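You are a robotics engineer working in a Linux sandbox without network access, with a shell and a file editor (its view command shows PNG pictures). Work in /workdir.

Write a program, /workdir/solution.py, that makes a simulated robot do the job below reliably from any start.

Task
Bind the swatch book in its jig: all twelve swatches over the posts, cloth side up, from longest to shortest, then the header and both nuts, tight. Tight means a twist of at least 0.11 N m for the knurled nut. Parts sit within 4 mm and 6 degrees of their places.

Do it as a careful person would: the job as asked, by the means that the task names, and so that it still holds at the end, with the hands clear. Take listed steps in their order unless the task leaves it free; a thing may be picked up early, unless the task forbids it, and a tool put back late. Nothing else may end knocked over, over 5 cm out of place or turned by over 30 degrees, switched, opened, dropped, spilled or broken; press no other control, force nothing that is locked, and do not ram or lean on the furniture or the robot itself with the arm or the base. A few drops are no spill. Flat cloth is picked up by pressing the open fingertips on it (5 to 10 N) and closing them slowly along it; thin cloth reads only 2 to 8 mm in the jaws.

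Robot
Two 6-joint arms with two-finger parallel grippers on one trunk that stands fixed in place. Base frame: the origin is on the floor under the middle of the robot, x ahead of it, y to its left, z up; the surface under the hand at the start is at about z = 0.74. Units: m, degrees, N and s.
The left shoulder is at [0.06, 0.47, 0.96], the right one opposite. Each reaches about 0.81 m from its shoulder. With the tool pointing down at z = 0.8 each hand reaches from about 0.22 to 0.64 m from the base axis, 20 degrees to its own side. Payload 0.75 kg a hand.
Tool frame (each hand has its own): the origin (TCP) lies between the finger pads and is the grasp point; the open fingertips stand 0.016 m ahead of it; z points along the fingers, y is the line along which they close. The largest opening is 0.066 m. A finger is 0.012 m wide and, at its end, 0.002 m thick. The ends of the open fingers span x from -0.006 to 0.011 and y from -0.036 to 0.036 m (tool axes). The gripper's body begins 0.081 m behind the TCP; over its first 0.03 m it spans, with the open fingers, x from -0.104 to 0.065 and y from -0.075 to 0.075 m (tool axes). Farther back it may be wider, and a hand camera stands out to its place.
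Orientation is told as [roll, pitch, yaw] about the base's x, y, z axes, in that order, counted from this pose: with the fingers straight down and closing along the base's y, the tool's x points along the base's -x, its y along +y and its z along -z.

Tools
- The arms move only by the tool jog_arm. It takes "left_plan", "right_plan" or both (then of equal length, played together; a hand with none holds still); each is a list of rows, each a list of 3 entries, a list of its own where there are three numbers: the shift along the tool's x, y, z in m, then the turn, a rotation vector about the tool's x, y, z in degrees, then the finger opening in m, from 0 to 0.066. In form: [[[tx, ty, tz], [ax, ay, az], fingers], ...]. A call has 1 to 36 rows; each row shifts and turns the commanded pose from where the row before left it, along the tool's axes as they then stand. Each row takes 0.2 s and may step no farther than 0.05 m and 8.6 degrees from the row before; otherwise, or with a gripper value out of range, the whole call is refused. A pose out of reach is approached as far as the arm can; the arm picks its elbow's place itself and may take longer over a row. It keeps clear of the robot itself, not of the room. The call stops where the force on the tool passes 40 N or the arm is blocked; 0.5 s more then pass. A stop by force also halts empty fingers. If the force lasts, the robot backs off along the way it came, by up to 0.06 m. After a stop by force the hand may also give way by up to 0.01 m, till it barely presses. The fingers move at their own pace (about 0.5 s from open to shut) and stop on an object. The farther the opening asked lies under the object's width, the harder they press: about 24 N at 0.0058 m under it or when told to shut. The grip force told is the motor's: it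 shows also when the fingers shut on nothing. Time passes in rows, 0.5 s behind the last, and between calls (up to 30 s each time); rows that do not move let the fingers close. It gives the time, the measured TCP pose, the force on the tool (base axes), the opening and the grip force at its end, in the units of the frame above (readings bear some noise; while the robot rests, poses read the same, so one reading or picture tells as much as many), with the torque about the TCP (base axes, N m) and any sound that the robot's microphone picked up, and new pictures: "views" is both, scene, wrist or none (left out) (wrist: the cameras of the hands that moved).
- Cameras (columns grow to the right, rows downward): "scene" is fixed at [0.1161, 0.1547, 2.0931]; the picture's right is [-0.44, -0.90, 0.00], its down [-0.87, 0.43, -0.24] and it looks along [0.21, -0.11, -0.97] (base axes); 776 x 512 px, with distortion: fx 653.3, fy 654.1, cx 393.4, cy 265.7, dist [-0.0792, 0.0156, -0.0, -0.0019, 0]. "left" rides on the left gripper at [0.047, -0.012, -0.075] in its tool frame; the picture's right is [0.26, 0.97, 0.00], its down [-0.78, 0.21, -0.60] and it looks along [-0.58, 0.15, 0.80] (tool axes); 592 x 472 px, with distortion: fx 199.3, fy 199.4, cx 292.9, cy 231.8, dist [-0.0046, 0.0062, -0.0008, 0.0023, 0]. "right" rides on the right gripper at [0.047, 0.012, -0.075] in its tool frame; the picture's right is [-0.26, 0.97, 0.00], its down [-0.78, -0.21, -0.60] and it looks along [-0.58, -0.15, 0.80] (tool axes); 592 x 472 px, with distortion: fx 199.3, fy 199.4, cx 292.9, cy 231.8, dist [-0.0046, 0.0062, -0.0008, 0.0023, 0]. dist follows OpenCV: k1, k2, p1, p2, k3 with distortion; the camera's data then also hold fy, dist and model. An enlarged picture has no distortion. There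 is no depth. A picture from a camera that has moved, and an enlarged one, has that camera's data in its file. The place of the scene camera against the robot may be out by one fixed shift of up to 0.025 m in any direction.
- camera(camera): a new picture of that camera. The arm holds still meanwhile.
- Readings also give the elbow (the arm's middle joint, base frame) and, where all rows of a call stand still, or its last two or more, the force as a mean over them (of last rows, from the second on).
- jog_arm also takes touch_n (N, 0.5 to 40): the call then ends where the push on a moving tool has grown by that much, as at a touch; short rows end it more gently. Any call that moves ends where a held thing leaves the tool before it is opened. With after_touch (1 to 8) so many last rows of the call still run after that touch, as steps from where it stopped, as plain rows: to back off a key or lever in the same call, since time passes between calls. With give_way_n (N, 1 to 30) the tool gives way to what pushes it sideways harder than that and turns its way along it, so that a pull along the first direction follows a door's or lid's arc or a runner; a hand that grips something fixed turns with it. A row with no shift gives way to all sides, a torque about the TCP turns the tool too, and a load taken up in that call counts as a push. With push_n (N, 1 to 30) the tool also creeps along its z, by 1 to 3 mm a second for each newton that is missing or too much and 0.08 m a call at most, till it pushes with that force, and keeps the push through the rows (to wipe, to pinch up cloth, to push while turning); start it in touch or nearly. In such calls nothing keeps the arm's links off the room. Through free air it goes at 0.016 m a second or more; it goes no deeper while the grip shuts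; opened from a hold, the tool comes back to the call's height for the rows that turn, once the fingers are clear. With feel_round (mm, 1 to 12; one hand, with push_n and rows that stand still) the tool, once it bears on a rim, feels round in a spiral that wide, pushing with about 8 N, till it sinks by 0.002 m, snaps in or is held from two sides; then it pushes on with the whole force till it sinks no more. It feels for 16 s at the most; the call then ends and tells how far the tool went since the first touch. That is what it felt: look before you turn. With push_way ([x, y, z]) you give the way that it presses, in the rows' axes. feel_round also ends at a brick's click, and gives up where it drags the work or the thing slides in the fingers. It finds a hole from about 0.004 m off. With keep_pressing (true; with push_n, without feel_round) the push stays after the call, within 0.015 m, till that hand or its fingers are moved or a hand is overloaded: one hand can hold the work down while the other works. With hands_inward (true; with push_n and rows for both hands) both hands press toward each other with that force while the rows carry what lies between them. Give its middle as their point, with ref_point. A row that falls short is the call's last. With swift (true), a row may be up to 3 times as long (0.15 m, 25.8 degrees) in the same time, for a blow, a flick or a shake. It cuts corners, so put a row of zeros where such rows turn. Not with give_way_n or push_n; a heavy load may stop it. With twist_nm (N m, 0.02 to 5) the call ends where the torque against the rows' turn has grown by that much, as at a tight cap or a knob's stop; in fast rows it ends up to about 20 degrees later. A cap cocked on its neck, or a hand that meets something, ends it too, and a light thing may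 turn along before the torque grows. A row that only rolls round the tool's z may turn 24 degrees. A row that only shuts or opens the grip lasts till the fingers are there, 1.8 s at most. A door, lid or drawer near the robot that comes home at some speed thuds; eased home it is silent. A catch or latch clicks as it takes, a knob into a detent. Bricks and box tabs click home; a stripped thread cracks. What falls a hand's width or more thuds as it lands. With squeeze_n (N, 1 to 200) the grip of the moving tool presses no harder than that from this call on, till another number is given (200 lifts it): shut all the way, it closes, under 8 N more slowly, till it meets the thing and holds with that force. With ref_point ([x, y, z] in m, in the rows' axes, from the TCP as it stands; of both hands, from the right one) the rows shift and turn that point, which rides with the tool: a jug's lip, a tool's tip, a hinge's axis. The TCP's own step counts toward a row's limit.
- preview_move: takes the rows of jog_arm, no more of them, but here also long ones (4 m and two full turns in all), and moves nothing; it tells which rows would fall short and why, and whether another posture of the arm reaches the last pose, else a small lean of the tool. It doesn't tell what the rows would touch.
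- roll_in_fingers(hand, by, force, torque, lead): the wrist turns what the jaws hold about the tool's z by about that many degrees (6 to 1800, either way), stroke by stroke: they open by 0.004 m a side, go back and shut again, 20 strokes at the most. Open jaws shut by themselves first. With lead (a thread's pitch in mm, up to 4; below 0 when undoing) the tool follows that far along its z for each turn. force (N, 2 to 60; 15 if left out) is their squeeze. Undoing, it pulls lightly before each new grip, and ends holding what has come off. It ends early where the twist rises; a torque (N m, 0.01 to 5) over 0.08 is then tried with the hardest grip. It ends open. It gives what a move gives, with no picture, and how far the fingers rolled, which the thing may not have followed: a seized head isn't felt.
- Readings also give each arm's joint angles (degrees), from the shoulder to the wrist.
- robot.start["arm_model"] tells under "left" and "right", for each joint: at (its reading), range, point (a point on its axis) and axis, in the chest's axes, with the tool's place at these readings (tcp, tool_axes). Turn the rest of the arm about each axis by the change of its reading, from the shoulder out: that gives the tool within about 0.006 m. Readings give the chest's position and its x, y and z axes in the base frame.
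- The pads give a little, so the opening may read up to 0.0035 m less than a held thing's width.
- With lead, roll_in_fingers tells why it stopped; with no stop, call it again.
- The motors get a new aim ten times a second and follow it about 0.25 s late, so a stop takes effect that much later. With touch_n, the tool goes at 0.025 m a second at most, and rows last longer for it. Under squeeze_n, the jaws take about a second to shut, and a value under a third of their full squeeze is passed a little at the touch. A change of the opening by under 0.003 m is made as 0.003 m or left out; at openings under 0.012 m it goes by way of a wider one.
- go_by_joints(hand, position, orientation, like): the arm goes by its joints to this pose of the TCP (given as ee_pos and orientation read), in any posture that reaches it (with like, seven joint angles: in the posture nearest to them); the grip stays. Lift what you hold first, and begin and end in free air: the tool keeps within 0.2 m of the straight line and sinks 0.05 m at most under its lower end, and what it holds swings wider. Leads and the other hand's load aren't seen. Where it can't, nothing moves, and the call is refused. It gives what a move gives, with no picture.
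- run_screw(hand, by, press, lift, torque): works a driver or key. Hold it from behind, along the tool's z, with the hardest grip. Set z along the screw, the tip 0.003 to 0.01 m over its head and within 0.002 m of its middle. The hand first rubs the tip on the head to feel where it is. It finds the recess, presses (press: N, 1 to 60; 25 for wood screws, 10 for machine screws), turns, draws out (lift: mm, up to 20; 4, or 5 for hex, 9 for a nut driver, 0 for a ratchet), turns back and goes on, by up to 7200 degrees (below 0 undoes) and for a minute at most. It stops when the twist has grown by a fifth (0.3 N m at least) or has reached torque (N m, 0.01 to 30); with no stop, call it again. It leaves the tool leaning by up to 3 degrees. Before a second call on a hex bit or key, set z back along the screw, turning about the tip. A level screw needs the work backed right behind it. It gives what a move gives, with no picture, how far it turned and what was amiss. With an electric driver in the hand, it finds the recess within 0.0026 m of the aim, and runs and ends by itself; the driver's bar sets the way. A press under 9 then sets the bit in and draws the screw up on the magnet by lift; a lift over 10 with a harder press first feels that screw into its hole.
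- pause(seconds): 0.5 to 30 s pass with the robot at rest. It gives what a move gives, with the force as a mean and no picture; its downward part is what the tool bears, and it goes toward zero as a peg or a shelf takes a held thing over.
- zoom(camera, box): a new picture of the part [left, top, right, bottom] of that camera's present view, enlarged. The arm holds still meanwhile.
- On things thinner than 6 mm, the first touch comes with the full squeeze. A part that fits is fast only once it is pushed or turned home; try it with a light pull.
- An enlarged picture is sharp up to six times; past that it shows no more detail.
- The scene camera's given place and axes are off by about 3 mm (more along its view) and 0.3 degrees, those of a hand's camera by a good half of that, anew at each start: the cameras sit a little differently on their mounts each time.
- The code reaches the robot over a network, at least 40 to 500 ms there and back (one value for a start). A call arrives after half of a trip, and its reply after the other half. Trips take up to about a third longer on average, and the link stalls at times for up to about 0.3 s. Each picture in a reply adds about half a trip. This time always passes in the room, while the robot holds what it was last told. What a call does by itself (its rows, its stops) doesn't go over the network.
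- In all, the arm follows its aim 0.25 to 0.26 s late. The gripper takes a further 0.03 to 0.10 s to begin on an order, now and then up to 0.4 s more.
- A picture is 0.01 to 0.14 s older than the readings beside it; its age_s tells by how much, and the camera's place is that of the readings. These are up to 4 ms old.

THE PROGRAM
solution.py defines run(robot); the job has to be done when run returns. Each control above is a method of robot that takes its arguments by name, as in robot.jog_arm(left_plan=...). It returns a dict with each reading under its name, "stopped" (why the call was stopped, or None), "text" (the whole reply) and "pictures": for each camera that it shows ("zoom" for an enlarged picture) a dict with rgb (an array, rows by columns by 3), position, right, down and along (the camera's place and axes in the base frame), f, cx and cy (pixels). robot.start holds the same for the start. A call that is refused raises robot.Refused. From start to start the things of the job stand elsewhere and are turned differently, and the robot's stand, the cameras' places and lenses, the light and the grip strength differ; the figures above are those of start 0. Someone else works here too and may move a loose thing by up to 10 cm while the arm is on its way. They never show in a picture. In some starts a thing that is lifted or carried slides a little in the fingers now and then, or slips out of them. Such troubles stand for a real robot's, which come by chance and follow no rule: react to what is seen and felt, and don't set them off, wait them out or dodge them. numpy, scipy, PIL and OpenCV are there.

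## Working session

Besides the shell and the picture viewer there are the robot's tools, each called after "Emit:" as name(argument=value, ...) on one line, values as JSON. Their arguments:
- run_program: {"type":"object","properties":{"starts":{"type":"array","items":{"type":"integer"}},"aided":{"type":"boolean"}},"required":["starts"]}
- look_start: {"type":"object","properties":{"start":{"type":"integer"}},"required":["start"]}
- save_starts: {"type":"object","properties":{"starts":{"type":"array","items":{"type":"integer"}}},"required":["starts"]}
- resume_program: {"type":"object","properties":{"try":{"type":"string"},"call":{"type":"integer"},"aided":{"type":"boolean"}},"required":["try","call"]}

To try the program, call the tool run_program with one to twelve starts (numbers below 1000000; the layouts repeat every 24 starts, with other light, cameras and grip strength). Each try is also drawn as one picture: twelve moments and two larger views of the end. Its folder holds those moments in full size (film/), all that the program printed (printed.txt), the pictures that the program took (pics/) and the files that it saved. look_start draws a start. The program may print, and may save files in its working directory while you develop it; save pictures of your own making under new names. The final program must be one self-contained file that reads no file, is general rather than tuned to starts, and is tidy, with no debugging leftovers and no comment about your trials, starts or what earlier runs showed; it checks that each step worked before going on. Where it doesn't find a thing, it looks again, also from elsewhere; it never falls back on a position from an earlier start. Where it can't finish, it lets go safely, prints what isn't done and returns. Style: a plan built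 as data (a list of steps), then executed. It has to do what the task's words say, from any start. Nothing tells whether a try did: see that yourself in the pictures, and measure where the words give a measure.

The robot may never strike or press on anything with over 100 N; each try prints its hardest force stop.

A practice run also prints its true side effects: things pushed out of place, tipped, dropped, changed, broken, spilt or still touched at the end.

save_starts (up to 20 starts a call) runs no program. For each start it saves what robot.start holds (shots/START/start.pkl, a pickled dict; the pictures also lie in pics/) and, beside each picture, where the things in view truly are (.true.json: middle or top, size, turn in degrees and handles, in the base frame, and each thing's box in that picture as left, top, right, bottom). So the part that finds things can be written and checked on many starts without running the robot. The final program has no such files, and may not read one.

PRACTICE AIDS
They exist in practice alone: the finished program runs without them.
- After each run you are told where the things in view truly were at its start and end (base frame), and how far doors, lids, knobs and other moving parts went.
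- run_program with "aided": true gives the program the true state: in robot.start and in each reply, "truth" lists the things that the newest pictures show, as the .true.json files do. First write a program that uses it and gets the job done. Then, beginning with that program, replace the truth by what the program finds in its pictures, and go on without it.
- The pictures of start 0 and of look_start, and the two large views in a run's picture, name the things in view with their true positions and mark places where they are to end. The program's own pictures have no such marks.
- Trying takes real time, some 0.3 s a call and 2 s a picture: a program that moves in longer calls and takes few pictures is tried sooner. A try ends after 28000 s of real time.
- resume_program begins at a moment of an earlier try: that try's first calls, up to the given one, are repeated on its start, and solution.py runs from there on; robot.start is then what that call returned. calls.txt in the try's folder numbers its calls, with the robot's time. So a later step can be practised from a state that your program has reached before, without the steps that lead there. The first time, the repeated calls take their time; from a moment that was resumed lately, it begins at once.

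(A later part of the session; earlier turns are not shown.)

```bash
cd /workdir; cat src/g_route.py
```

```text
# ---------------------------------------------------------------- which hand takes a part, and how

RELAY_COST = 2.5
CLEARANCES = [(0.008, 0.0), (0.005, 1.0), (0.003, 3.0), (0.0015, 6.0), (0.0, 10.0)]      # around the hand, and what each costs
NUT_OPENING = 0.029
NUT_GAPS = [(0.0062, 0.0062), (0.0062, 0.024), (0.0062, 0.043), (0.004, 0.004), (0.004, 0.02), (0.004, 0.045)]
FINGER_LENGTH, FLARE_LENGTH, TIP_THICK = 0.09, 0.06, 0.0025
FLARE_WIDE, FLARE_IN, FLARE_OUT = 0.36, 0.11, 0.42                          # how a finger grows from its tip
HAND_BODY = [((-0.022, -0.075, -0.117), (0.017, 0.075, -0.090)),            # rail
             ((-0.037, -0.040, -0.117), (0.028, 0.040, -0.100)),
             ((-0.110, -0.022, -0.153), (-0.037, 0.022, -0.105)),           # unused camera
             ((-0.032, -0.032, -0.210), (0.032, 0.032, -0.125))]            # wrist


@dataclass
class Leg:
    """One carry: the arm, its hand's pose in the part's frame, and where the part is set down if not on the posts."""
    part: Part
    arm: Arm
    hold: np.ndarray          # while the part is carried
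    cost: float
    grasp: np.ndarray = None  # as the fingers close: a nut may be taken from any side, and off their middle
    opening: float = OPEN
    sink: float = 0.0         # how much deeper than that the fingers take a nut, in case it slides
    stop: np.ndarray = None


def body_boxes(arm):
    y = arm.told_mount[1, 3]
    return np.array(HAND_BODY + [((0.03, y - 0.014, -0.115), (0.062, y + 0.014, -0.086))])


def box_points(low, high):
    grid = np.stack(np.meshgrid(*[np.linspace(a, b, int((b - a) / 0.014) + 2) for a, b in zip(low, high)]), -1).reshape(-1, 3)
    return grid[(grid[:, 0] == low[0]) | (grid[:, 0] == high[0]) | (grid[:, 2] == high[2])]


def finger_points(opening):
    depth = np.r_[0:0.02:0.003, 0.02:FINGER_LENGTH:0.01]
    flare = np.minimum(depth, FLARE_LENGTH)
    section = [(-1, 0, FLARE_IN), (1, 0, FLARE_IN)] + [(x, TIP_THICK, FLARE_OUT) for x in (-0.7, 0, 0.7)]
    return np.vstack([np.c_[x * (TIP_HALF + FLARE_WIDE * flare), side * (opening / 2 + y + slope * flare), -depth]
                      for side in (-1, 1) for x, y, slope in section])


def distance_from_hand(arm, points, jaws):
    """For points in the hand's frame; negative inside it. The fingers count at all openings between those in jaws."""
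    outside = [np.maximum(low - points, points - high) for low, high in body_boxes(arm)]
    if jaws:
        x, y, z = np.moveaxis(points, -1, 0)
        flare = np.clip(-z, 0, FLARE_LENGTH)
        sideways = np.maximum(min(jaws) / 2 + FLARE_IN * flare - abs(y), abs(y) - max(jaws) / 2 - TIP_THICK - FLARE_OUT * flare)
        outside.append(np.stack([abs(x) - TIP_HALF - FLARE_WIDE * flare, sideways, np.maximum(z, -FINGER_LENGTH - z)], -1))
    return np.min([np.linalg.norm(np.maximum(d, 0), axis=-1) + np.minimum(d.max(-1), 0) for d in outside], axis=0)


def widened(heights, radius):
    return cv2.dilate(heights, cv2.getStructuringElement(cv2.MORPH_ELLIPSE, (2 * round(radius / CELL) + 1,) * 2))


class Room:
    """The heights around a part, and how closely a hand has to pass them."""

    def __init__(self, arms, table, part, in_its_turn=False, without=None):
        self.table, self.heights = table, table.heights(part, in_its_turn, without)
        self.rest = None if part.T is None else table.resting(part)
        self.wider = [widened(self.heights, clearance) for clearance, _ in CLEARANCES]
        self.posts = apply(table.posts, [(0, y, -down) for y in (-HOLE_Y, HOLE_Y) for down in np.arange(POST_RADIUS, 0.07, 0.004)])
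        self.bodies = {arm: np.vstack([box_points(*box) for box in body_boxes(arm)]) for arm in arms}

    def crowding(self, arm, poses, jaws=()):
        """What the nearness of things costs at each pose, with the fingers at the openings in jaws or left out."""
        poses = poses.reshape(-1, 4, 4)
        spare = distance_from_hand(arm, (self.posts - poses[:, None, :3, 3]) @ poses[:, :3, :3], jaws).min(1, initial=1) - POST_RADIUS
        costs = np.where(spare > -0.002, 6 * np.maximum(1 - spare / 0.008, 0) ** 2, np.inf)
        T, body = poses[costs < np.inf], self.bodies[arm]
        points = np.vstack([body] + [finger_points(opening) for opening in jaws]) @ T[:, :3, :3].transpose(0, 2, 1) + T[:, None, :3, 3]
        at, cost = cells(points), np.full(len(T), np.inf)
        for (clearance, price), heights in zip(CLEARANCES[::-1], self.wider[::-1]):
            least = np.where(np.arange(points.shape[1]) < len(body), 0.001 + 0.6 * clearance, -0.002)
            cost[np.all(points[..., 2] > heights[at] + least, axis=1)] = price
        costs[costs < np.inf] += cost
        return costs


def strain(arm, T, rise=0.012):
    """What it costs to work with the hand at one or many poses and that much higher; infinite beyond its reach."""
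    span, (slope, bend) = arm.outstretch(T), arm.slopes(T)
    stretch = np.maximum(np.linalg.norm(span, axis=-1), np.linalg.norm(span + rise * UP, axis=-1))
    spare, ahead = slope - arm.lowest_slope, ahead_of_trunk(T) - arm.errors[6]
    excesses = (stretch - 0.55) / 0.04, (4 * DEG - spare) / (2 * DEG), 2 - bend / (12 * DEG), 2 - ahead / 0.01
    cost = sum(np.maximum(excess, 0) ** 2 for excess in excesses)
    return np.where((stretch > STRETCH - 0.002) | (spare < 0.7 * DEG) | (bend < 12 * DEG) | (ahead < -0.01), np.inf, cost)


def about_upright(angles):
    return np.array([level(0, 0, 0, angle) for angle in angles])


def crosswise(hold):
    return abs(hold[1, 1]) < 0.5


def width_in(part, hold):
    return part.length if part.kind == "nut" or crosswise(hold) else WIDTH


def jaws_for(part, hold):
    """How wide the fingers are as they come down beside a part, and as they hold it."""
    return NUT_OPENING if part.kind == "nut" else min(width_in(part, hold) + 0.014, OPEN), width_in(part, hold)


def holds_of(part, anywhere=False):
    """Ways to hold a part, with their costs: flat ones by their sides, the fingertips level with their underside."""
    if part.kind == "nut":
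        return [(shift(z=higher - 0.008 + 0.003 * lean) @ pointing(lean) @ shift(z=0.0015), (lean / (25 * DEG) - 1) ** 2 + 800 * higher)
                for higher in (0, 0.002) for lean in np.arange(6, 58, 3) * DEG]
    balance = part.middle()[0]
    places = HEAD - part.length + np.arange(0.008, part.length, 0.01) if anywhere else balance + np.array([0, 0.02, -0.02, -0.013])
    places = [(x, 0) for x in places if HEAD - part.length + 0.007 < x < -0.008]
    places += [(balance, yaw) for yaw in (-90 * DEG, 90 * DEG) if part.kind == "header"]
    return [(shift(x, 0, TIP_HALF * abs(np.sin(lean)) - part.thick) @ pointing(lean, yaw), (lean / (32 * DEG)) ** 2 + 20 * abs(x - balance) + abs(yaw))
            for x, yaw in places for lean in np.arange(-30, 46, 5) * DEG]


def toppled_holds(leans, yaws):
    """Ways to hold a nut that lies on its side: by its flanks, or by its ends."""
    return [(shift(z=-NUT_HEIGHT / 2) @ pitched(-90 * DEG) @ pointing(lean * DEG, yaw * DEG) @ shift(z=0.003), 0.0) for lean in leans for yaw in yaws]


def grasps_for(arm, part, hold):
    """Sets of grasps that become this hold as the fingers shut: their poses, the opening, and what each costs."""
    if part.toppled():
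        swings = np.arange(-24, 25, 6) * DEG
        around = np.array([inv(part.T) @ nut_at(part.T, True, swing) for swing in swings])
        yield around @ hold, NUT_OPENING, (swings / (10 * DEG)) ** 2
    elif part.kind == "nut":
        swings = np.arange(-90, 91, 3) * DEG
        around = about_upright(swings + arm.azimuth(part.T) - heading(part.T)) @ hold
        for near, far in NUT_GAPS:
            for aside in {(far - near) / 2, (near - far) / 2}:
                yield around @ shift(y=aside), part.length + near + far, (swings / (60 * DEG)) ** 2 + 70 * abs(aside) + 700 * (0.0062 - near)
    else:
        swings, ease = np.array([0, -6, 6, -12, 12]) * DEG, (4 if part.kind == "header" else 1.5) * DEG
        yield shift(*hold[:3, 3]) @ about_upright(swings) @ shift(*-hold[:3, 3]) @ hold, jaws_for(part, hold)[0], abs(swings) / ease


def first_legs(arms, room, part, holds=None):
    """For each hand and hold, the best way to take the part from where it lies."""
    legs, blocked = [], widened(room.heights, NUT_RADIUS - 0.002) > room.rest[2, 3] - part.thick + 0.003
    for arm in arms:
        for hold, cost in holds or holds_of(part):
            best = Leg(part, arm, hold, np.inf)
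            cost += 5 * max(1 - min(room.table.beneath(part, hold).values(), default=1) / 0.006, 0)
            for grasps, opening, extra in grasps_for(arm, part, hold):
                poses = room.rest @ grasps
                costs = cost + extra + strain(arm, poses)
                if part.kind == "nut" and opening > NUT_OPENING + 0.002:
                    costs[blocked[cells(poses[:, :3, 3])]] = np.inf
                hopeful = costs < best.cost
                if hopeful.any():
                    costs[hopeful] += room.crowding(arm, poses[hopeful], (opening, width_in(part, hold)))
                k = np.argmin(costs)
                if costs[k] < best.cost and arm.posture(poses[k]) is not None:
                    best = Leg(part, arm, hold, costs[k], grasps[k], opening)
            legs.append(sunk(best, room) if part.kind == "nut" and not holds and best.cost < np.inf else best)
    return legs


def sunk(leg, room):
    """The leg with the deepest grasp that does not cost much more."""
    sinks = np.array([0.0035, 0.002, 0])
    poses = np.array([shift(z=-sink) for sink in sinks]) @ room.rest @ leg.grasp
    costs = strain(leg.arm, poses) + room.crowding(leg.arm, poses, (leg.opening, leg.part.length))
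    k = np.argmax(costs < costs[-1] + 1.5)
    return replace(leg, sink=sinks[k]) if leg.arm.posture(poses[k]) is not None else leg


def stroke_of(arm, seat, hold):
    """How far to either side of the line from its shoulder a hand can swing round a nut on its post."""
    swings = np.arange(0, 61, 2) * DEG
    poses = shift(*seat[:3, 3] + 0.008 * UP) @ about_upright(arm.azimuth(seat) + swings) @ hold
    possible = (strain(arm, poses, 0.02) < np.inf) & (arm.slopes(poses)[1] > 28 * DEG)
    return swings[np.cumprod(possible) > 0].max(initial=0)


def final_legs(arms, table, room, part):
    """For each hand and hold, what it costs to bring the part down over the posts."""
    seat, legs = table.seat(part), []
    for arm in arms:
        for hold, cost in holds_of(part):
            lean = tilt(hold @ pointing(0, heading(hold)).T)
            if part.kind == "nut":
                stroke = stroke_of(arm, seat, hold)
                cost += 4 * (1 - stroke / (60 * DEG)) if stroke > 25 * DEG and lean < 40 * DEG else np.inf
            else:
                low = shift(z=0.004) @ seat @ hold
                cost += strain(arm, low, POST_TOP + part.thick + 0.008 - seat[2, 3]) + 2 * room.crowding(arm, low)[0]
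                cost = cost if cost < np.inf and lean < 42 * DEG and not crosswise(hold) and arm.posture(low) is not None else np.inf
            legs.append(Leg(part, arm, hold, cost))
    return legs


def cheapest(legs):
    return min(legs, key=lambda leg: leg.cost)


def free_stops(table, room, part, margin):
    """Places where a part can be set down: on bare table, or on the ribs that another swatch has left."""
    outline = part.footprint()
    core = outline * 4 if part.kind == "nut" else part.middle() + 0.55 * (outline - part.middle())
    crowded = widened(room.heights, margin)
    middles = np.mgrid[0.2:0.72:0.008, -0.42:0.56:0.02, 0:1:1j].reshape(3, -1).T
    for yaw in np.arange(-180, 180, 30 if part.kind == "nut" else 15) * DEG:
        T = level(0, 0, TABLE + part.thick, yaw) @ shift(*-part.middle())
        free = middles[np.all(crowded[cells(middles[:, None] + apply(T, outline))] < TABLE + 0.001, axis=1)]
        for middle in free[np.all(table.top[cells(free[:, None] + apply(T, core))], axis=1)]:
            yield shift(*middle) @ T
    for middle in table.slots if part.kind == "swatch" else []:
        for yaw in np.array([0, -15, 15, 180, 165, 195]) * DEG:
            T = middle @ level(0, 0, 0, yaw) @ shift(*-part.middle())
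            if np.all(crowded[cells(apply(T, outline))] < RIBS + 0.0015):
                yield T


def best_relay(part, stops, firsts, seconds, rooms, limit=np.inf):
    """The first leg to the stop that suits one of the firsts and one of the seconds best, if that costs under limit."""
    stops = np.array(stops).reshape(-1, 4, 4)
    firsts, seconds = (sorted((leg for leg in legs if leg.cost < np.inf), key=lambda leg: leg.cost)[:45] for legs in (firsts, seconds))
    if not (firsts and seconds and len(stops)):
        return None
    round_one = part.kind == "nut" and tilt(stops[0]) < DEG
    facing = {arm: stops @ about_upright(arm.azimuth(stops) - heading(stops)) if round_one else stops for arm in {leg.arm for leg in seconds}}
    walk = 2 * np.linalg.norm(stops[:, :2, 3] - part.T[:2, 3], axis=1)
    put = np.array([leg.cost + walk + strain(leg.arm, stops @ leg.hold) for leg in firsts])
    take = np.array([leg.cost + strain(leg.arm, facing[leg.arm] @ leg.hold) for leg in seconds])

    def first_that_fits(legs, costs, room, place, limit):
        best = None
        for i in np.argsort(costs)[:8]:
            if costs[i] < limit:
                T = place(legs[i].arm) @ legs[i].hold
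                cost = costs[i] + room.crowding(legs[i].arm, T, jaws_for(part, legs[i].hold))[0]
                if cost < limit and legs[i].arm.posture(T) is not None:
                    best, limit = legs[i], cost
        return best, limit
    relay, bounds = None, put.min(0) + take.min(0)
    for k in np.argsort(bounds)[:400]:
        if bounds[k] >= limit - 0.1:
            break
        first, cost = first_that_fits(firsts, put[:, k], rooms[0], lambda arm: stops[k], limit - take[:, k].min())
        second, more = first_that_fits(seconds, take[:, k], rooms[1], lambda arm: facing[arm][k], limit - cost) if first else (None, 0)
        if second:
            relay, limit = replace(first, cost=cost + more, stop=stops[k]), cost + more
            relay.then = second  # debug
    return relay


def way_upright(arms, table, room, part):
    """A leg that stands a toppled nut up by a quarter turn of the hand, or else lays it where that can be done."""
    stops = list(free_stops(table, room, part, 0.02))
    steep, any_way = toppled_holds((50, 52, 54), [0]) + toppled_holds((-36, -38, -40), [180]), toppled_holds(range(-10, 51, 10), (0, 90, 180, 270))
    return (best_relay(part, stops, first_legs(arms, room, part, steep), final_legs(arms, table, room, part), (room, room))
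            or best_relay(part, [nut_at(T, True) for T in stops], first_legs(arms, room, part, any_way),
                          [Leg(part, arm, hold, cost) for arm in arms for hold, cost in steep], (room, room)))


def route(arms, table, part, without=None):
    """The first leg of the best way to the posts, straight there or by a stop; None if there is no way."""
    room = Room(arms, table, part, without=without)
    if part.toppled():
        return way_upright(arms, table, room, part)
    firsts, finals = first_legs(arms, room, part), final_legs(arms, table, room, part)
    direct = cheapest(replace(first, cost=first.cost + final.cost) for first, final in zip(firsts, finals))
    limit = np.inf if table.on_others(part) else direct.cost - RELAY_COST
    if part.kind != "nut" and (table.on_others(part) or cheapest(firsts).cost > RELAY_COST):
        firsts += first_legs(arms, room, part, holds_of(part, anywhere=True))
    if cheapest(firsts).cost + cheapest(finals).cost < limit:
        stops = list(free_stops(table, room, part, 0.02 if part.kind == "nut" else 0.006))
        direct = best_relay(part, stops, firsts, finals, (room, room), limit) or direct
    return direct if direct.cost < np.inf else None


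def way_aside(arms, table, part, away_from=None):
    """A leg that takes a part to an open place beside the line of the jig; None if there is none."""
    rooms = Room(arms, table, part), Room(arms, table, part, in_its_turn=True)
    if part.toppled():
        return way_upright(arms, table, rooms[0], part)
    stops = [T for T in free_stops(table, rooms[0], part, 0.02) if abs(T[1, 3] - table.posts[1, 3]) > 0.17 and T[0, 3] > 0.35
             and (away_from is None or np.linalg.norm(T[:2, 3] - away_from.T[:2, 3]) > 0.15)]
    firsts = first_legs(arms, rooms[0], part)
    return (best_relay(part, stops, firsts, final_legs(arms, table, rooms[1], part), rooms)
            or best_relay(part, stops, firsts, [Leg(part, arm, hold, cost) for arm in arms for hold, cost in holds_of(part)], rooms))


def gets_shut_in(arms, table, part):
    """Whether the growing stack would make a part much harder to take than it is now."""
    if np.linalg.norm(part.T[:2, 3] - table.posts[:2, 3]) > 0.2 or part.toppled():
        return part.toppled()
    now, later = (cheapest(first_legs(arms, Room(arms, table, part, turn), part)).cost for turn in (False, True))
    return later > now + 1.5


def next_leg(arms, table, part):
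    """The next carry that gets a part nearer to the posts; it may be one that clears another part out of its way."""
    leg = route(arms, table, part)
    others = [other for other in table.parts if other is not part and other.T is not None and not other.placed]
    others.sort(key=lambda other: np.linalg.norm(other.T[:2, 3] - part.T[:2, 3]) - 0.2 * (other.kind != "swatch"))
    for other in others[:6]:
        if leg is None and route(arms, table, part, without=other):
            leg = way_aside(arms, table, other, away_from=part)
    leg = leg or way_aside(arms, table, part, away_from=part)
    if leg is None:
        raise Trouble("no hand can bring %s to the posts" % part.name)
    return leg
```

```bash
cd /workdir; cat src/h_carry.py src/j_job.py
```

```text
# ---------------------------------------------------------------- taking a part and setting it down

HOVER = 0.028                 # above a grasp, from where the part is looked at
SQUEEZE = 0.008               # how far under a part's width the fingers are told to go
RISES = (0, 0.007, -0.007, 0.015, -0.015)          # by which a part may lie higher than it was thought to


def head_corners(part, grow):
    return np.maximum(part.corners(grow), (-0.05, -1, -1))


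def ways_to_lie(part, eye):
    """Poses that a flat part may truly have, each with its doubt, the likeliest first."""
    middle = shift(*part.middle())
    changes = [(0, (0, 0), 1)] + [(rise, (0, 0), 5) for rise in RISES]
    changes += [(rise, lean, 5) for lean in ((0, 11), (0, -11), (14, 0), (-14, 0)) for rise in (0, 0.008, -0.008)]
    for rise, lean, slope in changes:
        T = part.T @ nudge(middle, np.r_[0, 0, 0, lean, 0] * DEG) @ inv(middle)
        yield seen_at_height(T, eye, T[2, 3] + rise), [0.006, 0.006, 0.003, slope * DEG, slope * DEG, 4 * DEG]


def ways_to_stand(nut, eye):
    """The same for a nut, which may also have toppled."""
    T = nut_at(nut.T, False)
    standing = [(seen_at_height(T, eye, T[2, 3] + rise), [0.006, 0.006, 0.003, DEG, DEG, 1e-4]) for rise in RISES]
    lying = [(nut_at(T, True, (yaw + end) * DEG), [0.002, 0.006, 0.006, 15 * DEG, 2 * DEG, 1e-4])
             for yaw in (0, 30, -30, 60, -60, 90) for end in (0, 180)]
    return lying + standing if nut.toppled() else standing + lying


def refit(arm, table, part):
    """Measures a lying part with the hand's camera; tells whether it is about where it was."""
    view, nut = arm.look(head_corners(part, 0.012), part.T), part.kind == "nut"
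    if nut:
        table.cover_book(view)
    found = best_pose(view, part, (ways_to_stand if nut else ways_to_lie)(part, view.T[:3, 3]), 0.012)
    note("  refit", part.name, found is not None and dshow(gap(part.T, found)))
    if found is not None:
        part.T = found if tilt(found) > (45 if nut else 2.5) * DEG else levelled(found)
        if part.toppled():
            part.T = right_way_round(view, found)
    return found is not None


def sight_part(arm, table, part, hover):
    """Measures a lying part from this pose of the hand or, where it is hidden, from higher up and to either side."""
    for aside in (0, 0.025, -0.025):
        travel(arm, arm.pulled_in(raised(shift(*aside * hover[:3, 1]) @ hover, TRAVEL) if aside else hover))
        if refit(arm, table, part):
            return aside == 0
    part.missed_at, part.T = part.T, None
    raise Trouble("%s is not where it was" % part.name)


def holds_on(arm):
    return arm.held is not None and abs(arm.width - width_in(arm.held, arm.load)) < 0.004


def inspect(arm, view=None, needed=True):
    """Measures anew how the held part sits in the fingers, where it may have slid down or swung; gives its pose."""
    part = arm.held
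    if not holds_on(arm):
        raise Trouble("%s is not in the fingers" % part.name)
    view = view or arm.look(head_corners(part, 0.012), arm.pose @ arm.load)
    closing = abs(arm.load[1, :3])
    doubt = np.r_[0.004 - 0.002 * closing, (3 + 3 * closing[:2]) * DEG, 1e-4 if part.kind == "nut" else 2 * DEG]
    changes = [(0, 0), (0.006, 0)] + [(slide, pitch * DEG) for pitch in (8, -8, 16, -16, 26, -26) for slide in (0, 0.006)]
    found = best_pose(view, part, [(shift(z=-slide) @ view.hand @ pitched(pitch) @ arm.load, doubt) for slide, pitch in changes], 0.01)
    if found is not None:
        note("  inspect", dshow(gap(view.hand @ arm.load, found)), "at", show(found), "depth", mm(-inv(inv(view.hand) @ found)[2, 3]))
        arm.load = inv(view.hand) @ found
    elif needed or part.kind == "nut":
        raise Trouble("%s is not to be seen in the fingers" % part.name)
    return view.hand @ arm.load


def on_ribs(part):
    return part.kind == "swatch" and abs(part.T[2, 3] - part.thick - RIBS) < 0.003 and tilt(part.T) < 2.5 * DEG


def approach(table, leg):
    """Brings the open fingers down over a part, looking at it on the way; tells whether it lies as the leg assumes."""
    arm, part, nut, assumed = leg.arm, leg.part, leg.part.kind == "nut", leg.part.T

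    def goal(rise):
        return shift(z=rise) @ part.T @ leg.grasp

    def as_assumed(slack):
        return assumed[:3, 2] @ part.T[:3, 2] > np.cos(slack * 7 * DEG) and abs(assumed[2, 3] - part.T[2, 3]) < slack * 0.007
    arm.opening = leg.opening
    from_there = sight_part(arm, table, part, goal(HOVER + 0.015 * nut))
    if not as_assumed(1):
        return False
    if not from_there:
        travel(arm, arm.pulled_in(goal(HOVER)))
    arm.move(within_reach(arm, goal(0.014 if nut else 0.009)), step=0.008)
    if not refit(arm, table, part) and not sight_part(arm, table, part, goal(0.02)) and as_assumed(2):
        travel(arm, arm.pulled_in(goal(0.014)))
    return as_assumed(2)


def grasp(table, leg, deeper=0.0):
    """Shuts the fingers on a part: well down where there is room, but short of any part below it, which it gives."""
    arm, part, goal = leg.arm, leg.part, leg.part.T @ leg.grasp
    below = {other: spare for other, spare in table.beneath(part, leg.hold).items() if spare < 0.008}
    balanced = on_ribs(part) and abs(leg.hold[0, 3] - part.middle()[0]) < 0.008
    sink = leg.sink if part.kind == "nut" else 0.005 if balanced else 0.0025
    low = shift(z=-deeper - min([sink] + [spare - 0.003 for spare in below.values()])) @ goal
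    arm.move(within_reach(arm, shift(z=0.004 * bool(below)) @ low), step=0.008, free=False)
    for _ in range(6 if below else 0):
        note("   descend", mm(arm.miss(low)))
        if arm.miss(low)[2] > 0.0005:
            arm.play([shift(z=-0.6 * arm.miss(low)[2]) @ arm.command])
    note("  down", mm(goal[2, 3] - low[2, 3]), mm(arm.miss(low)), {other.name: mm(g) for other, g in below.items()})
    arm.grip(width_in(part, leg.hold) - SQUEEZE)
    note("  grip", mm(arm.width), arm.reply[arm.name + "_finger_force"], mm(arm.miss(low)))
    arm.held, arm.taken_at, arm.taken_from, part.T = part, arm.pose, part.T, None
    arm.load = inv(nudge(leg.hold, gap(goal, arm.pose) * (1, 0, 1, 0, 1, 0)))
    return list(below)


def came_along(arm, other):
    """Whether another part has been lifted with the held one."""
    poses = other.T, arm.pose @ inv(arm.taken_at) @ other.T
    view = arm.look(np.vstack([apply(T, head_corners(other, 0.008)) for T in poses]))
    view.cover(arm.held.corners(0.001), view.hand @ arm.load)
    fit = max((locate(view, other, T, [0.004, 0.004, 0.003, 3 * DEG, 3 * DEG, 3 * DEG], 0.005) for T in poses), key=merit)
    note("  along?", other.name, "%.2f" % merit(fit), mm(fit.T[2, 3] - other.T[2, 3]), "of", mm(poses[1][2, 3] - other.T[2, 3]))
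    return merit(fit) > 0.6 and fit.T[2, 3] > (poses[0][2, 3] + poses[1][2, 3]) / 2


def take(table, leg):
    """Lifts a part, and tells whether it did. It is put back if another one comes along, or if it slides in the fingers."""
    arm, part, deeper = leg.arm, leg.part, 0.0
    for tries in range(6):
        if not approach(table, leg):
            return False
        slot = [levelled(part.T) @ shift(*part.middle())] if on_ribs(part) and not table.on_others(part) else []
        below = grasp(table, leg, deeper)
        if below:
            arm.move(arm.pulled_in(shift(z=0.014) @ arm.pose), step=0.005)
            if not holds_on(arm) or any(came_along(arm, other) for other in below):
                deeper += -0.001 if holds_on(arm) else 0.0012
                arm.move(shift(z=0.001) @ arm.taken_at, step=0.005, free=False)
                part.T = arm.taken_from
                let_go(arm)
                continue
        posts_in_sight = np.linalg.norm(apply(arm.taken_at, arm.mount[:3, 3] / 2)[:2] - table.posts[:2, 3]) < 0.08
        arm.move(arm.pulled_in(raised(shift(z=0.03) @ arm.taken_at, (POST_TOP + 0.015) * posts_in_sight)), step=0.01)
        inspect(arm, needed=leg.stop is None)
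        if below or tries > 1 or inv(arm.load)[2, 3] < leg.hold[2, 3] + 0.0025:
            table.slots += slot
            return True
        set_down(arm, table, arm.taken_from)
    raise Trouble("%s cannot be taken off what it lies on" % part.name)


def let_go(arm, rise=HOVER):
    """Opens the fingers and draws them up from what they held."""
    opening = min(arm.width + 0.014, OPEN)
    arm.held = None
    arm.grip(opening)
    arm.move(arm.pulled_in(shift(z=rise) @ arm.pose), step=0.01)


def lay_down(arm, hand):
    """Lowers the hand to a pose at which its load bears on what is under it, but short of the table, and lets go."""
    hand = raised(hand, TABLE + 0.003 + TIP_HALF * abs(hand[2, 0]))
    above = within_reach(arm, arm.pulled_in(shift(z=0.006) @ hand))
    arm.move(above, step=0.008, free=False)
    arm.settle(above, across=0.003, height=0.003, tries=2)
    arm.move(within_reach(arm, arm.pulled_in(shift(z=-0.001) @ hand)), step=0.008, free=False)
    let_go(arm)


def set_down(arm, table, stop):
    """Lays the held part at this pose."""
    part = arm.held
    travel(arm, arm.pulled_in(shift(z=0.02) @ stop @ inv(arm.load)))
    inspect(arm, needed=False)
    part.T = stop
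    lay_down(arm, stop @ inv(arm.load))
    sight_part(arm, table, part, arm.pose)


def empty_hand(arm, table):
    """Puts back what the hand still holds, and draws the open fingers up."""
    if holds_on(arm):
        with suppress(Trouble):
            set_down(arm, table, arm.taken_from)
    if holds_on(arm):
        with suppress(Trouble):
            travel(arm, arm.pulled_in(shift(z=0.025) @ arm.taken_at))
            lay_down(arm, arm.taken_at)
    try:
        let_go(arm)
    except Trouble:
        arm.in_step = False


# ---------------------------------------------------------------- over the posts

def both_posts(grow):
    return np.vstack([post_corners(y, grow) for y in (-HOLE_Y, HOLE_Y)])


def sight_posts(arm, table, posts):
    """Brings the held part up behind the posts and measures both in one picture."""
    part = arm.held
    rise = max(table.seat(part)[2, 3] + 0.009 - POST_TOP, -0.010)

    def behind(back, aside):
        eye = apply(inv(arm.load), arm.mount[:3, 3])
        return posts @ shift(-HEAD - back - max((rise + 0.018) * (HEAD - eye[0]) / eye[2], 0.015), aside, rise) @ inv(arm.load)
    travel(arm, arm.pulled_in(behind(0.012, 0)))
    for back, aside, reach in [(0, 0, 0.004), (0.006, 0, 0.004), (0.012, 0.008, 0.007), (0.012, -0.008, 0.007)]:
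        arm.move(arm.pulled_in(behind(back, aside)), step=0.008)
        tips, head = np.maximum(both_posts(2 * reach), (-1, -1, -0.025)), head_corners(part, 0.003)
        view = arm.look(np.vstack([apply(posts, tips), apply(arm.pose @ arm.load, head)]))
        view.cover(part.corners(0.0005), inspect(arm, view))
        found = fit_posts(view, posts, reach)
        note("  posts", None if found is None else mm(found[:3, 3] - table.posts[:3, 3]))
        if found is not None:
            return found
    raise Trouble("the posts are not to be seen")


def holding(arm, T):
    """The hand's pose for a pose of the held part; at the end of its reach, the part's tail may hang a little."""
    for pitch in np.arange(7) * DEG:
        hand = T @ pitched(pitch) @ inv(arm.load)
        if np.linalg.norm(arm.outstretch(hand)) < STRETCH + 0.004:
            return hand
    raise Trouble("%s sits too far askew in the fingers" % arm.held.name)


def lower(arm, posts, depth):
    """Takes the held part's underside this far below the tips, stirring where it catches; tells if it got there."""
    part, holes = arm.held, arm.load[:3, 3]
    goal = holding(arm, shift(z=part.thick - depth) @ posts)
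    for stir in (0, 0.0013, 0.002, 0.0028):
        arm.creep(goal, holes, free=False, stir=stir)
        note("   lowered", mm(arm.miss(goal, holes)))
        seen = inspect(arm)
        reached = posts[2, 3] - apply(seen, [(0, y, -part.thick) for y in (-HOLE_Y, HOLE_Y)])[:, 2].max()
        note("  DEPTH", part.name, arm.name, mm(stir), mm(depth), mm(reached), mm(seen[:2, 3] - posts[:2, 3]))
        if reached > depth - 0.004:
            return True
    return False


def bring_down(arm, table, posts):
    """Lowers the held part by stages to just above the stack; tells whether it got past the end of the thread."""
    part, past_thread = arm.held, THREAD_LENGTH + 0.007
    above_stack = max(-inv(arm.load)[2, 3] - part.thick + 0.003, 0.005)
    last = max(POST_TOP - table.seat(part)[2, 3] + part.thick - above_stack, past_thread)
    stages = np.r_[0.008, np.linspace(past_thread, last, int(np.ceil((last - past_thread) / 0.014)) + 1)]
    now = posts[2, 3] - (arm.pose @ arm.load)[2, 3] + part.thick
    for depth in stages:
        if (depth > now or depth == last) and not lower(arm, posts, depth):
            return depth > past_thread + 0.005
    return True


def look_at_stack(arm, table, part, posts):
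    """Looks for a flat part on the posts: at home on the stack, or caught above it. Tells whether it is there."""
    seat = shift(z=table.seat(part)[2, 3] - POST_TOP) @ posts
    highest = min(posts[2, 3] + part.thick, arm.pose[2, 3] - 0.01) - seat[2, 3]
    view = arm.look(np.vstack([head_corners(part, 0.012) + rise * UP for rise in (0, highest)]), seat)
    starts = [seat] + [shift(z=rise) @ seat @ pitched(pitch * DEG) for rise in np.arange(0.006, highest + 0.007, 0.007) for pitch in (3, 12)]
    for start in starts:
        fit = locate(view, part, start, [0.003, 0.003, 0.003, 2 * DEG, (1 if start is seat else 5) * DEG, 2 * DEG], 0.005)
        off = gap(seat, fit.T)
        note("  stack", part.name, dshow(off), fit.seen.round(2), fit.support.round(2))
        if merit(fit) > LEAST_MERIT[part.kind] and np.hypot(*off[:2]) < 0.005 and off[2] > -0.7 * part.thick:
            part.T, part.placed = fit.T, bool(off[2] < 0.003 and tilt(fit.T) < 3 * DEG)
            return True
    return False


def leave_on_stack(arm, table, posts):
    part = arm.held
    let_go(arm, 0.02)
    if not look_at_stack(arm, table, part, posts):
        raise Trouble("%s is not to be seen on the stack" % part.name)


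def thread(arm, table):
    """Brings the held flat part down over the posts and leaves it on the stack."""
    part, posts = arm.held, table.posts

    def above(clearance):
        return holding(arm, shift(z=part.thick + clearance) @ posts)
    for _ in range(4):
        posts = sight_posts(arm, table, posts)
        arm.move(arm.pulled_in(raised(arm.pose, above(0.014)[2, 3])), arm.pulled_in(above(0.014)), above(0.008), step=0.008)
        inspect(arm)
        arm.settle(above(0.004), arm.load[:3, 3], across=0.0013, height=0.003, tries=2)
        if np.hypot(*arm.miss(above(0.004), arm.load[:3, 3])[:2]) < 0.003 and bring_down(arm, table, posts):
            return leave_on_stack(arm, table, posts)
        arm.move(arm.pulled_in(above(0.014)), step=0.006, free=False)
    raise Trouble("%s did not go over the posts" % part.name)


def ease_home(table, leg):
    """Takes hold again of a flat part that has caught on the posts, and brings it down."""
    if approach(table, leg):
        posts = level(*leg.part.T[:2, 3], POST_TOP, heading(table.posts))
        grasp(table, leg)
        bring_down(leg.arm, table, posts)
        leave_on_stack(leg.arm, table, posts)


# ---------------------------------------------------------------- the job

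class Job:
    """The robot's two arms and its table; each method is a step, which raises Trouble if it did not work."""

    def __init__(self, robot):
        self.arms = [Arm(robot, name) for name in ("left", "right")]
        self.table = Table(robot)
        self.working = None       # the arm that is not parked
        self.upset = False        # whether the last step went wrong
        self.stack_seen = True    # whether the stack has been looked at since then

    def use(self, arm):
        """Parks the other arm, so that this one has the table to itself."""
        if self.working not in (None, arm):
            travel(self.working, park_pose(self.working))
        self.working = arm
        return arm

    def clear_the_view(self):
        for arm in self.arms:
            arm.swing_to(arm.posture(park_pose(arm)))

    def survey(self):
        self.use(None)
        self.table.survey()

    def calibrate(self, arm):
        calibrate(self.use(arm), self.table)

    def leg_at_posts(self, part):
        leg = cheapest(final_legs(self.arms, self.table, Room(self.arms, self.table, part), part))
        self.use(leg.arm)
        return replace(leg, grasp=leg.hold)

    def look_at_posts(self, part):
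        """Looks whether a part is on the posts already; tells whether it is."""
        table, leg = self.table, self.leg_at_posts(part)
        arm, seat = leg.arm, table.seat(part)
        if part.kind == "nut":
            seat = level(*seat[:3, 3], arm.azimuth(seat))
        arm.opening = OPEN
        travel(arm, arm.pulled_in(raised(seat @ leg.hold, POST_TOP + 0.025)))
        if part.kind != "nut":
            return look_at_stack(arm, table, part, table.posts)
        part.to_go = RUN_DOWN
        part.placed = gap_under(arm, table, part) is not None
        return part.placed

    def find(self, part):
        """Looks for a part from above, on the posts, and with each hand, till its place is known."""
        if part.T is None:
            self.survey()
        if part.T is not None and part.missed_at is not None and lies_at(part, part.T, part.missed_at):
            part.T = part.missed_at = None
        if all(other.placed for other in self.table.under(part)) and (part.T is None or self.table.over_posts(part)):
            self.look_at_posts(part)
        for arm in self.arms:
            if part.T is None:
                look_around(self.use(arm), self.table, part)
        if part.T is None:
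            raise Trouble("%s is not to be found" % part.name)

    def carry(self, leg):
        note("== LEG", leg.part.name, leg.arm.name, "cost %.1f" % leg.cost, "lean %.0f" % (np.arccos(-leg.hold[2, 2]) / DEG), show(leg.part.T), "STOP " + show(leg.stop) if leg.stop is not None else "")
        self.use(leg.arm)
        if not take(self.table, leg):
            return
        if leg.stop is not None:
            set_down(leg.arm, self.table, leg.stop)
        elif leg.part.kind == "nut":
            start_nut(leg.arm, self.table)
        else:
            thread(leg.arm, self.table)

    def free_small_parts(self):
        """Takes nuts and header aside if the stack would later be in the way of the hand that fetches them."""
        arms, table = self.arms, self.table
        for _ in range(6):
            legs = (way_aside(arms, table, part) for part in table.nuts + [table.header] if part.T is not None and gets_shut_in(arms, table, part))
            leg = next(filter(None, legs), None)
            if leg is None:
                return
            self.carry(leg)

    def check_stack(self, top):
        top.placed = False
        self.stack_seen = self.look_at_posts(top)
        if not self.stack_seen:
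            top.T = None

    def put_on(self, part):
        """Brings a part onto the posts, after any that belongs under it and has come off."""
        for _ in range(12):
            due = next((other for other in self.table.under(part) + [part] if not other.placed), None)
            if due is None:
                return
            self.find(due)
            if due.placed:
                continue
            if self.table.caught(due):
                ease_home(self.table, self.leg_at_posts(due))
            elif not self.stack_seen and due.kind != "nut" and self.table.under(due) and not self.table.on_others(due):
                self.check_stack(self.table.under(due)[-1])
            else:
                self.carry(next_leg(self.arms, self.table, due))
        raise Trouble("%s does not get home" % part.name)

    def screw_down(self, nut):
        self.put_on(nut)
        leg = self.leg_at_posts(nut)
        run_down(leg.arm, self.table, nut, leg.hold)

    def tighten(self, nut):
        if not nut.placed or nut.to_go > 0.0005:
            self.screw_down(nut)
        leg = self.leg_at_posts(nut)
        tighten(leg.arm, self.table, nut, leg.hold)

    def check_book(self):
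        self.use(None)
        wrong = self.table.out_of_order()
        if wrong:
            raise Trouble("not to be seen in the stack: " + ", ".join(part.name for part in wrong))

    def withdraw(self):
        """Empties the working hand and parks it."""
        if self.working is not None:
            empty_hand(self.working, self.table)
        self.use(None)

    def start_afresh(self):
        self.withdraw()
        self.table.survey()
        self.upset = self.stack_seen = False


@dataclass
class Step:
    what: str
    action: callable
    args: tuple = ()
    vital: bool = True        # whether the later steps depend on it


def make_plan(job):
    table = job.table
    plan = [Step("take the arms out of the camera's view", job.clear_the_view), Step("find the parts", job.survey)]
    plan += [Step("locate the %s hand" % arm.name, job.calibrate, (arm,)) for arm in job.arms]
    plan += [Step("look the table over", job.survey), Step("clear the ground round the jig", job.free_small_parts, vital=False)]
    plan += [Step("put %s over the posts" % part.name, job.put_on, (part,)) for part in table.swatches + [table.header]]
    for nut in table.nuts:
        plan += [Step("screw %s down" % nut.name, job.screw_down, (nut,), vital=False),
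                 Step("tighten %s" % nut.name, job.tighten, (nut,), vital=False)]
    plan += [Step("retighten %s" % nut.name, job.tighten, (nut,), vital=False) for nut in table.nuts]
    return plan + [Step("check the book", job.check_book)]


def attempt(job, step, tries=5):
    """Does a step; after a mishap, starts afresh from what the table then shows. Tells whether it worked."""
    for _ in range(tries):
        try:
            if job.upset:
                job.start_afresh()
            note("==== STEP", step.what, _)
            step.action(*step.args)
            return True
        except Exception as trouble:
            job.upset = True
            print("Trouble with the step '%s': %s" % (step.what, trouble))
            note("!!!!", traceback.format_exc(limit=-3) if not isinstance(trouble, Trouble) else repr(trouble))
    return False


def run(robot):
    job = Job(robot)
    plan, undone = make_plan(job), []
    for index, step in enumerate(plan):
        if not attempt(job, step):
            undone += plan[index:] if step.vital else [step]
            if step.vital:
                break
    attempt(job, Step("take the hands clear", job.withdraw), 3)
    print("Not done: " + "; ".join(step.what for step in undone) if undone else "The book is bound.")
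```

```bash
cd /workdir; cat runs/040_start154/printed.txt | tail -30; wc runs/040_start154/notes.txt; cut -c1-220 runs/040_start154/notes.txt | head -80; ls runs/040_start154
```

```text
Trouble with the step 'put swatch 1 over the posts': swatch 1 is not to be seen in the fingers
Trouble with the step 'put swatch 1 over the posts': swatch 1 is not to be seen in the fingers
Trouble with the step 'put swatch 1 over the posts': swatch 1 is not to be seen in the fingers
Trouble with the step 'screw the left nut down': no hand can bring the left nut to the posts
Trouble with the step 'screw the left nut down': no hand can bring the left nut to the posts
Trouble with the step 'screw the left nut down': no hand can bring the left nut to the posts
Trouble with the step 'screw the left nut down': no hand can bring the left nut to the posts
Trouble with the step 'screw the left nut down': no hand can bring the left nut to the posts
Trouble with the step 'tighten the left nut': no hand can bring the left nut to the posts
Trouble with the step 'tighten the left nut': no hand can bring the left nut to the posts
Trouble with the step 'tighten the left nut': no hand can bring the left nut to the posts
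Trouble with the step 'tighten the left nut': no hand can bring the left nut to the posts
Trouble with the step 'tighten the left nut': no hand can bring the left nut to the posts
Trouble with the step 'retighten the left nut': no hand can bring the left nut to the posts
Trouble with the step 'retighten the left nut': no hand can bring the left nut to the posts
Trouble with the step 'retighten the left nut': no hand can bring the left nut to the posts
Trouble with the step 'retighten the left nut': no hand can bring the left nut to the posts
Trouble with the step 'retighten the left nut': no hand can bring the left nut to the posts
Not done: screw the left nut down; tighten the left nut; retighten the left nut
calls 1092 time 1923.6
  1443  25074 121923 runs/040_start154/notes.txt
0 t0 ==== STEP take the arms out of the camera's view 0
2 t4 ==== STEP find the parts 0
9 t4 ==== STEP locate the left hand 0
11 t22 cal left 0 fingers 1.00 [-0.6 -1.9  0.9] before None 
13 t26 cal left 5 fingers 1.00 [-0.6 -1.9  0.7] before [13.9  7.6 -0.1] rms 0.09
15 t29 cal left 3 fingers 1.00 [-0.7 -1.9  1. ] before [-1.4 -1.3  0.5] rms 0.09
17 t32 cal left 5 fingers 1.00 [-0.7 -1.9  1.1] before [-0.1  1.7 -1.1] rms 0.07
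19 t37 cal left 2 fingers 1.00 [-0.7 -1.9  1.2] before [-0.5  0.1 -0.1] rms 0.07
21 t43 cal left 3 fingers 1.00 [-0.7 -1.9  1. ] before [-2.9 -0.2 -0.2] rms 0.09
23 t47 cal left 4 fingers 1.00 [-0.7 -1.9  1.1] before [-0.2 -0.7 -0.7] rms 0.12
25 t50 cal left 4 fingers 0.99 [-0.7 -1.9  0.9] before [ 0.   0.2 -0.1] rms 0.13
27 t54 cal left 3 fingers 1.00 [-0.7 -1.8  1. ] before [ 0.5  0.6 -1.1] rms 0.13
27 t54 errors [-0.76 -0.16 -0.11  3.49  2.31  0.36] [ 4.  -3.2 -0.8] [-0.22  0.05  0.23] [ 0.2 -0.5  0.1] [ 0.02 -0.04 -0.   -0.2  -0.04 -0.01  0.21  0.12]
27 t54 ==== STEP locate the right hand 0
30 t65 cal right 5 fingers 1.00 [ 1.7 -0.8  4. ] before [-1.9  7.9 -6.2] rms 0.08
32 t68 cal right 5 fingers 1.00 [ 1.7 -0.8  3.9] before [ 0.7  0.1 -0.1] rms 0.09
34 t72 cal right 2 fingers 0.96 [ 1.7 -0.7  3.8] before [ 0.1 -2.   0.4] rms 0.10
36 t75 cal right 4 fingers 1.00 [ 1.7 -0.8  4. ] before [-0.1 -0.1  0.2] rms 0.10
38 t80 cal right 2 fingers 0.97 [ 1.7 -0.8  3.9] before [-0.2  0.2  0.4] rms 0.12
40 t86 cal right 1 fingers 0.99 [ 1.7 -0.7  4. ] before [ 0.2 -0.8 -1.1] rms 0.12
42 t90 cal right 3 fingers 1.00 [ 1.7 -0.8  3.9] before [ 0.2 -0.6 -0.4] rms 0.12
44 t93 cal right 2 fingers 1.00 [ 1.7 -0.8  4.1] before [ 0.5 -0.3  0. ] rms 0.12
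46 t97 cal right 4 fingers 1.00 [ 1.8 -0.8  3.8] before [ 0.2 -0.7 -0.3] rms 0.14
46 t97 errors [ 0.37 -0.16  0.1  -1.34 -0.79 -0.09] [-3.9 -7.5  3.4] [-0.03  0.08  0.12] [0.1 0.  0.3] [-0.07 -0.05 -0.   -0.2  -0.49 -0.05  0.04  0.31]
46 t97 ==== STEP look the table over 0
54 t103 ==== STEP clear the ground round the jig 0
54 t103 == LEG the left nut left cost 14.0 lean 51 [622.6  78.3 756. ] yaw 0.0 tilt [ 0. -0.] STOP [704. 320. 756.] yaw -60.0 tilt [0. 0.]
56 t125     fit the left nut 0.68 [0.  0.1 0.6] [0.7 0.2 0. ] [0.29 0.36] [1.  0.7]
56 t125     fit the left nut 0.67 [ 0.5 -0.8  0.2] [0.2 0.6 0. ] [0.25 0.39] [1.   0.73]
56 t125     fit the left nut 0.68 [-1.   1.1  1.3] [ 0.9 -0.1  0. ] [0.29 0.36] [1.  0.7]
56 t125     fit the left nut 0.59 [ 2.4 -1.9 -1. ] [-0.1  0.5  0. ] [0.33 0.57] [0.62 0.56]
56 t125     fit the left nut 0.68 [-2.   2.2  2. ] [ 1.  -0.3  0. ] [0.33 0.39] [0.88 0.64]
56 t125     fit the left nut 0.55 [-0.3  0.9 -2.1] [-4.1  0.3 -0. ] [0.29 0.36] [0.29 1.  ]
56 t125     fit the left nut 0.71 [-0.5 -0.   3.4] [-1.3 -0.4 -0. ] [0.25 0.39] [1.   0.82]
56 t125     fit the left nut 0.40 [ 0.4 -0.2 -0.6] [-11.7  -0.    0. ] [0.21 0.46] [0.   0.69]
56 t125     fit the left nut 0.77 [-0.1  3.6  1.6] [-12.2  -0.2   0. ] [0.62 0.32] [0.93 0.44]
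56 t125     fit the left nut 0.04 [ 0.1 -6.1 -1.1] [ 4.8 -0.1 -0. ] [0.17 0.46] [0.   0.08]
56 t125     fit the left nut 0.13 [ 0.  -1.3 -0.3] [ 6.3  0.1 -0. ] [0.  0.5] [0.   0.21]
56 t125     fit the left nut 0.49 [ 0.2 -1.4 -0.3] [-22.7   0.   -0. ] [0.33 0.46] [0.   0.85]
56 t125     fit the left nut 0.28 [ 0.5  3.4 -4.5] [-3.4 -0.1  0. ] [0.42 0.46] [0.6 0. ]
56 t125     fit the left nut 0.28 [-0.6 -7.6  0.5] [-16.2   0.4   0. ] [0.12 0.57] [0.33 0.31]
56 t125     fit the left nut 0.18 [-1.7  6.1 -5.4] [-9.2 -0.1  0. ] [0.   0.61] [0.   0.24]
56 t125     fit the left nut 0.54 [-0.   0.1 -0.4] [-3.7  0.7  0. ] [0.   0.54] [0.  0.8]
56 t125     fit the left nut 0.05 [ 0.  -1.3 -3.5] [ 1.   0.1 -0. ] [0.33 0.5 ] [0.12 0.  ]
56 t125   refit the left nut [10.1  1.7 -8.1] [-117.9  -18.4 -117.6]
56 t125   end -0.75 [39. 42. 45.] [44. 55. 75.] False
56 t125 ==== STEP put swatch 1 over the posts 0
56 t125 == LEG swatch 1 left cost 11.2 lean 35 [478.2 -66.4 759. ] yaw 9.9 tilt [0. 0.] 
58 t134     fit swatch 1 0.99 [0.2 0.3 0.5] [ 0.  -0.4 -0.1] [1.   1.   0.48 0.   1.  ] [1.   1.   0.93 0.   1.  ]
58 t134   refit swatch 1 [0.2 0.3 0.5] [ 0.  -0.4 -0.1]
60 t136     fit swatch 1 1.00 [ 0.  -0.1 -0. ] [-0.  -0.5  0. ] [1.   1.   0.52 0.   1.  ] [1. 1. 1. 0. 1.]
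60 t136   refit swatch 1 [ 0.  -0.1 -0. ] [-0.  -0.5  0. ]
61 t138   down 5.0 [-0.1 -0.7  1.4] {}
62 t140   grip 60.8 29.5 [ 0.8 -1.9  1.8]
64 t141     fit swatch 1 0.47 [-1.5  3.9  1.7] [-3.  -0.8 -0.4] [1.   1.   0.43 0.   1.  ] [0.08 0.51 0.08 0.   0.95]
64 t141     fit swatch 1 0.31 [-2.7  3.3  7.6] [-1.9 -1.4 -1.1] [1.   1.   0.43 0.   1.  ] [0.21 0.34 0.08 0.   0.47]
64 t141     fit swatch 1 0.39 [1.2 3.3 2.2] [ 0.2  1.2 -0.9] [1.   1.   0.45 0.   1.  ] [0.5  0.54 0.15 0.   0.21]
64 t141     fit swatch 1 0.44 [-5.   0.7  2.2] [-1.7 -3.5  1.2] [1.   1.   0.38 0.   1.  ] [0.12 0.4  0.13 0.   0.89]
64 t141     fit swatch 1 0.00 [ 0.1  0.3 -0.1] [-1.7  1.2 -1.5] [1.   1.   0.47 0.   1.  ] [0. 0. 0. 0. 0.]
64 t141     fit swatch 1 0.11 [-1.1 -6.4  5.2] [-0.9  0.5 -2.2] [1.   1.   0.37 0.   1.  ] [0.17 0.11 0.09 0.   0.05]
64 t141     fit swatch 1 0.46 [-1.9  0.3 -0.5] [-0.4 -3.2 -1. ] [1.  1.  0.4 0.  1. ] [0.25 0.23 0.12 0.   1.  ]
64 t141     fit swatch 1 0.38 [-2.5  5.9 -7.4] [ 1.9 -3.9  2.2] [1.   1.   0.35 0.   1.  ] [0.25 0.6  0.14 0.   0.37]
64 t141     fit swatch 1 0.00 [ 1.5 -0.2  0.2] [-1.1 -1.1  0. ] [1.   1.   0.43 0.   1.  ] [0. 0. 0. 0. 0.]
64 t141     fit swatch 1 0.00 [-0.4  0.4 -0.2] [-0.6 -0.6  0.1] [1.   1.   0.43 0.   1.  ] [0. 0. 0. 0. 0.]
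64 t141     fit swatch 1 0.36 [-2.1 -1.1 -5.6] [ 0.5 -4.5  0.1] [1.  0.6 0.4 0.  1. ] [0.17 0.   0.29 0.   0.79]
64 t141     fit swatch 1 0.40 [-0.5  3.8 -3.6] [-0.4  1.3 -1.3] [1.   0.91 0.37 0.   1.  ] [0.17 0.16 0.27 0.   0.89]
64 t141     fit swatch 1 0.00 [ 0.1 -0.  -0.3] [-0.1  0.2 -0.1] [1.   1.   0.42 0.21 1.  ] [0. 0. 0. 0. 0.]
64 t141     fit swatch 1 0.00 [-0.   0.   0.1] [-0.5  0.2 -0. ] [1.   1.   0.45 0.   1.  ] [0. 0. 0. 0. 0.]
64 t141 !!!! Trouble('swatch 1 is not to be seen in the fingers')
66 t147     fit swatch 1 0.47 [-1.   4.8  1.5] [-3.  -0.8  0. ] [1.   1.   0.45 0.   1.  ] [0.17 0.49 0.07 0.   0.89]
66 t147     fit swatch 1 0.45 [-1.2  3.9  7.6] [-3.1 -0.8 -0.7] [1.   1.   0.43 0.   1.  ] [0.08 0.51 0.08 0.   0.89]
66 t147     fit swatch 1 0.49 [ 4.4 -3.7  7.7] [ 1.4 -0.2 -0.1] [1.   1.   0.42 0.   1.  ] [0.29 0.34 0.36 0.   0.89]
66 t147     fit swatch 1 0.25 [-0.1  9.5  1.3] [-1.9 -1.2 -0.6] [1.   1.   0.37 0.   1.  ] [0.42 0.31 0.18 0.   0.05]
66 t147     fit swatch 1 0.06 [0.7 0.3 0.1] [-1.3 -1.2 -0.4] [1.   1.   0.43 0.   1.  ] [0.04 0.09 0.08 0.   0.05]
66 t147     fit swatch 1 0.06 [-0.1 -4.8 -0.3] [-0.2  2.2 -0.2] [1.   1.   0.37 0.   1.  ] [0.   0.14 0.   0.   0.05]
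66 t147     fit swatch 1 0.45 [-0.7 -0.2  0.3] [ 1.2  0.9 -0.2] [1.  1.  0.4 0.  1. ] [0.21 0.29 0.33 0.   0.89]
66 t147     fit swatch 1 0.34 [ 0.   0.  -0.3] [ 0.7  2.  -0.3] [1.  1.  0.4 0.  1. ] [0.21 0.34 0.17 0.   0.53]
66 t147     fit swatch 1 0.00 [-0.4 -0.3  0.2] [-1.  -0.5 -0.6] [1.   1.   0.42 0.   1.  ] [0. 0. 0. 0. 0.]
66 t147     fit swatch 1 0.00 [0.1 0.4 0.2] [-1.5  0.1  0.5] [1.   1.   0.42 0.   1.  ] [0. 0. 0. 0. 0.]
66 t147     fit swatch 1 0.62 [-5.3  6.3 -0.6] [-0.4 -7.8 -4.5] [0.62 0.31 0.32 0.   1.  ] [0.33 0.45 0.05 0.   1.  ]
calls.txt
film
film.png
fits.pkl
log.pkl
notes.txt
pics
printed.txt
solution.py
state_56.bin
state_643.bin
state_665.bin
state_696.bin
state_731.bin
state_923.bin
```

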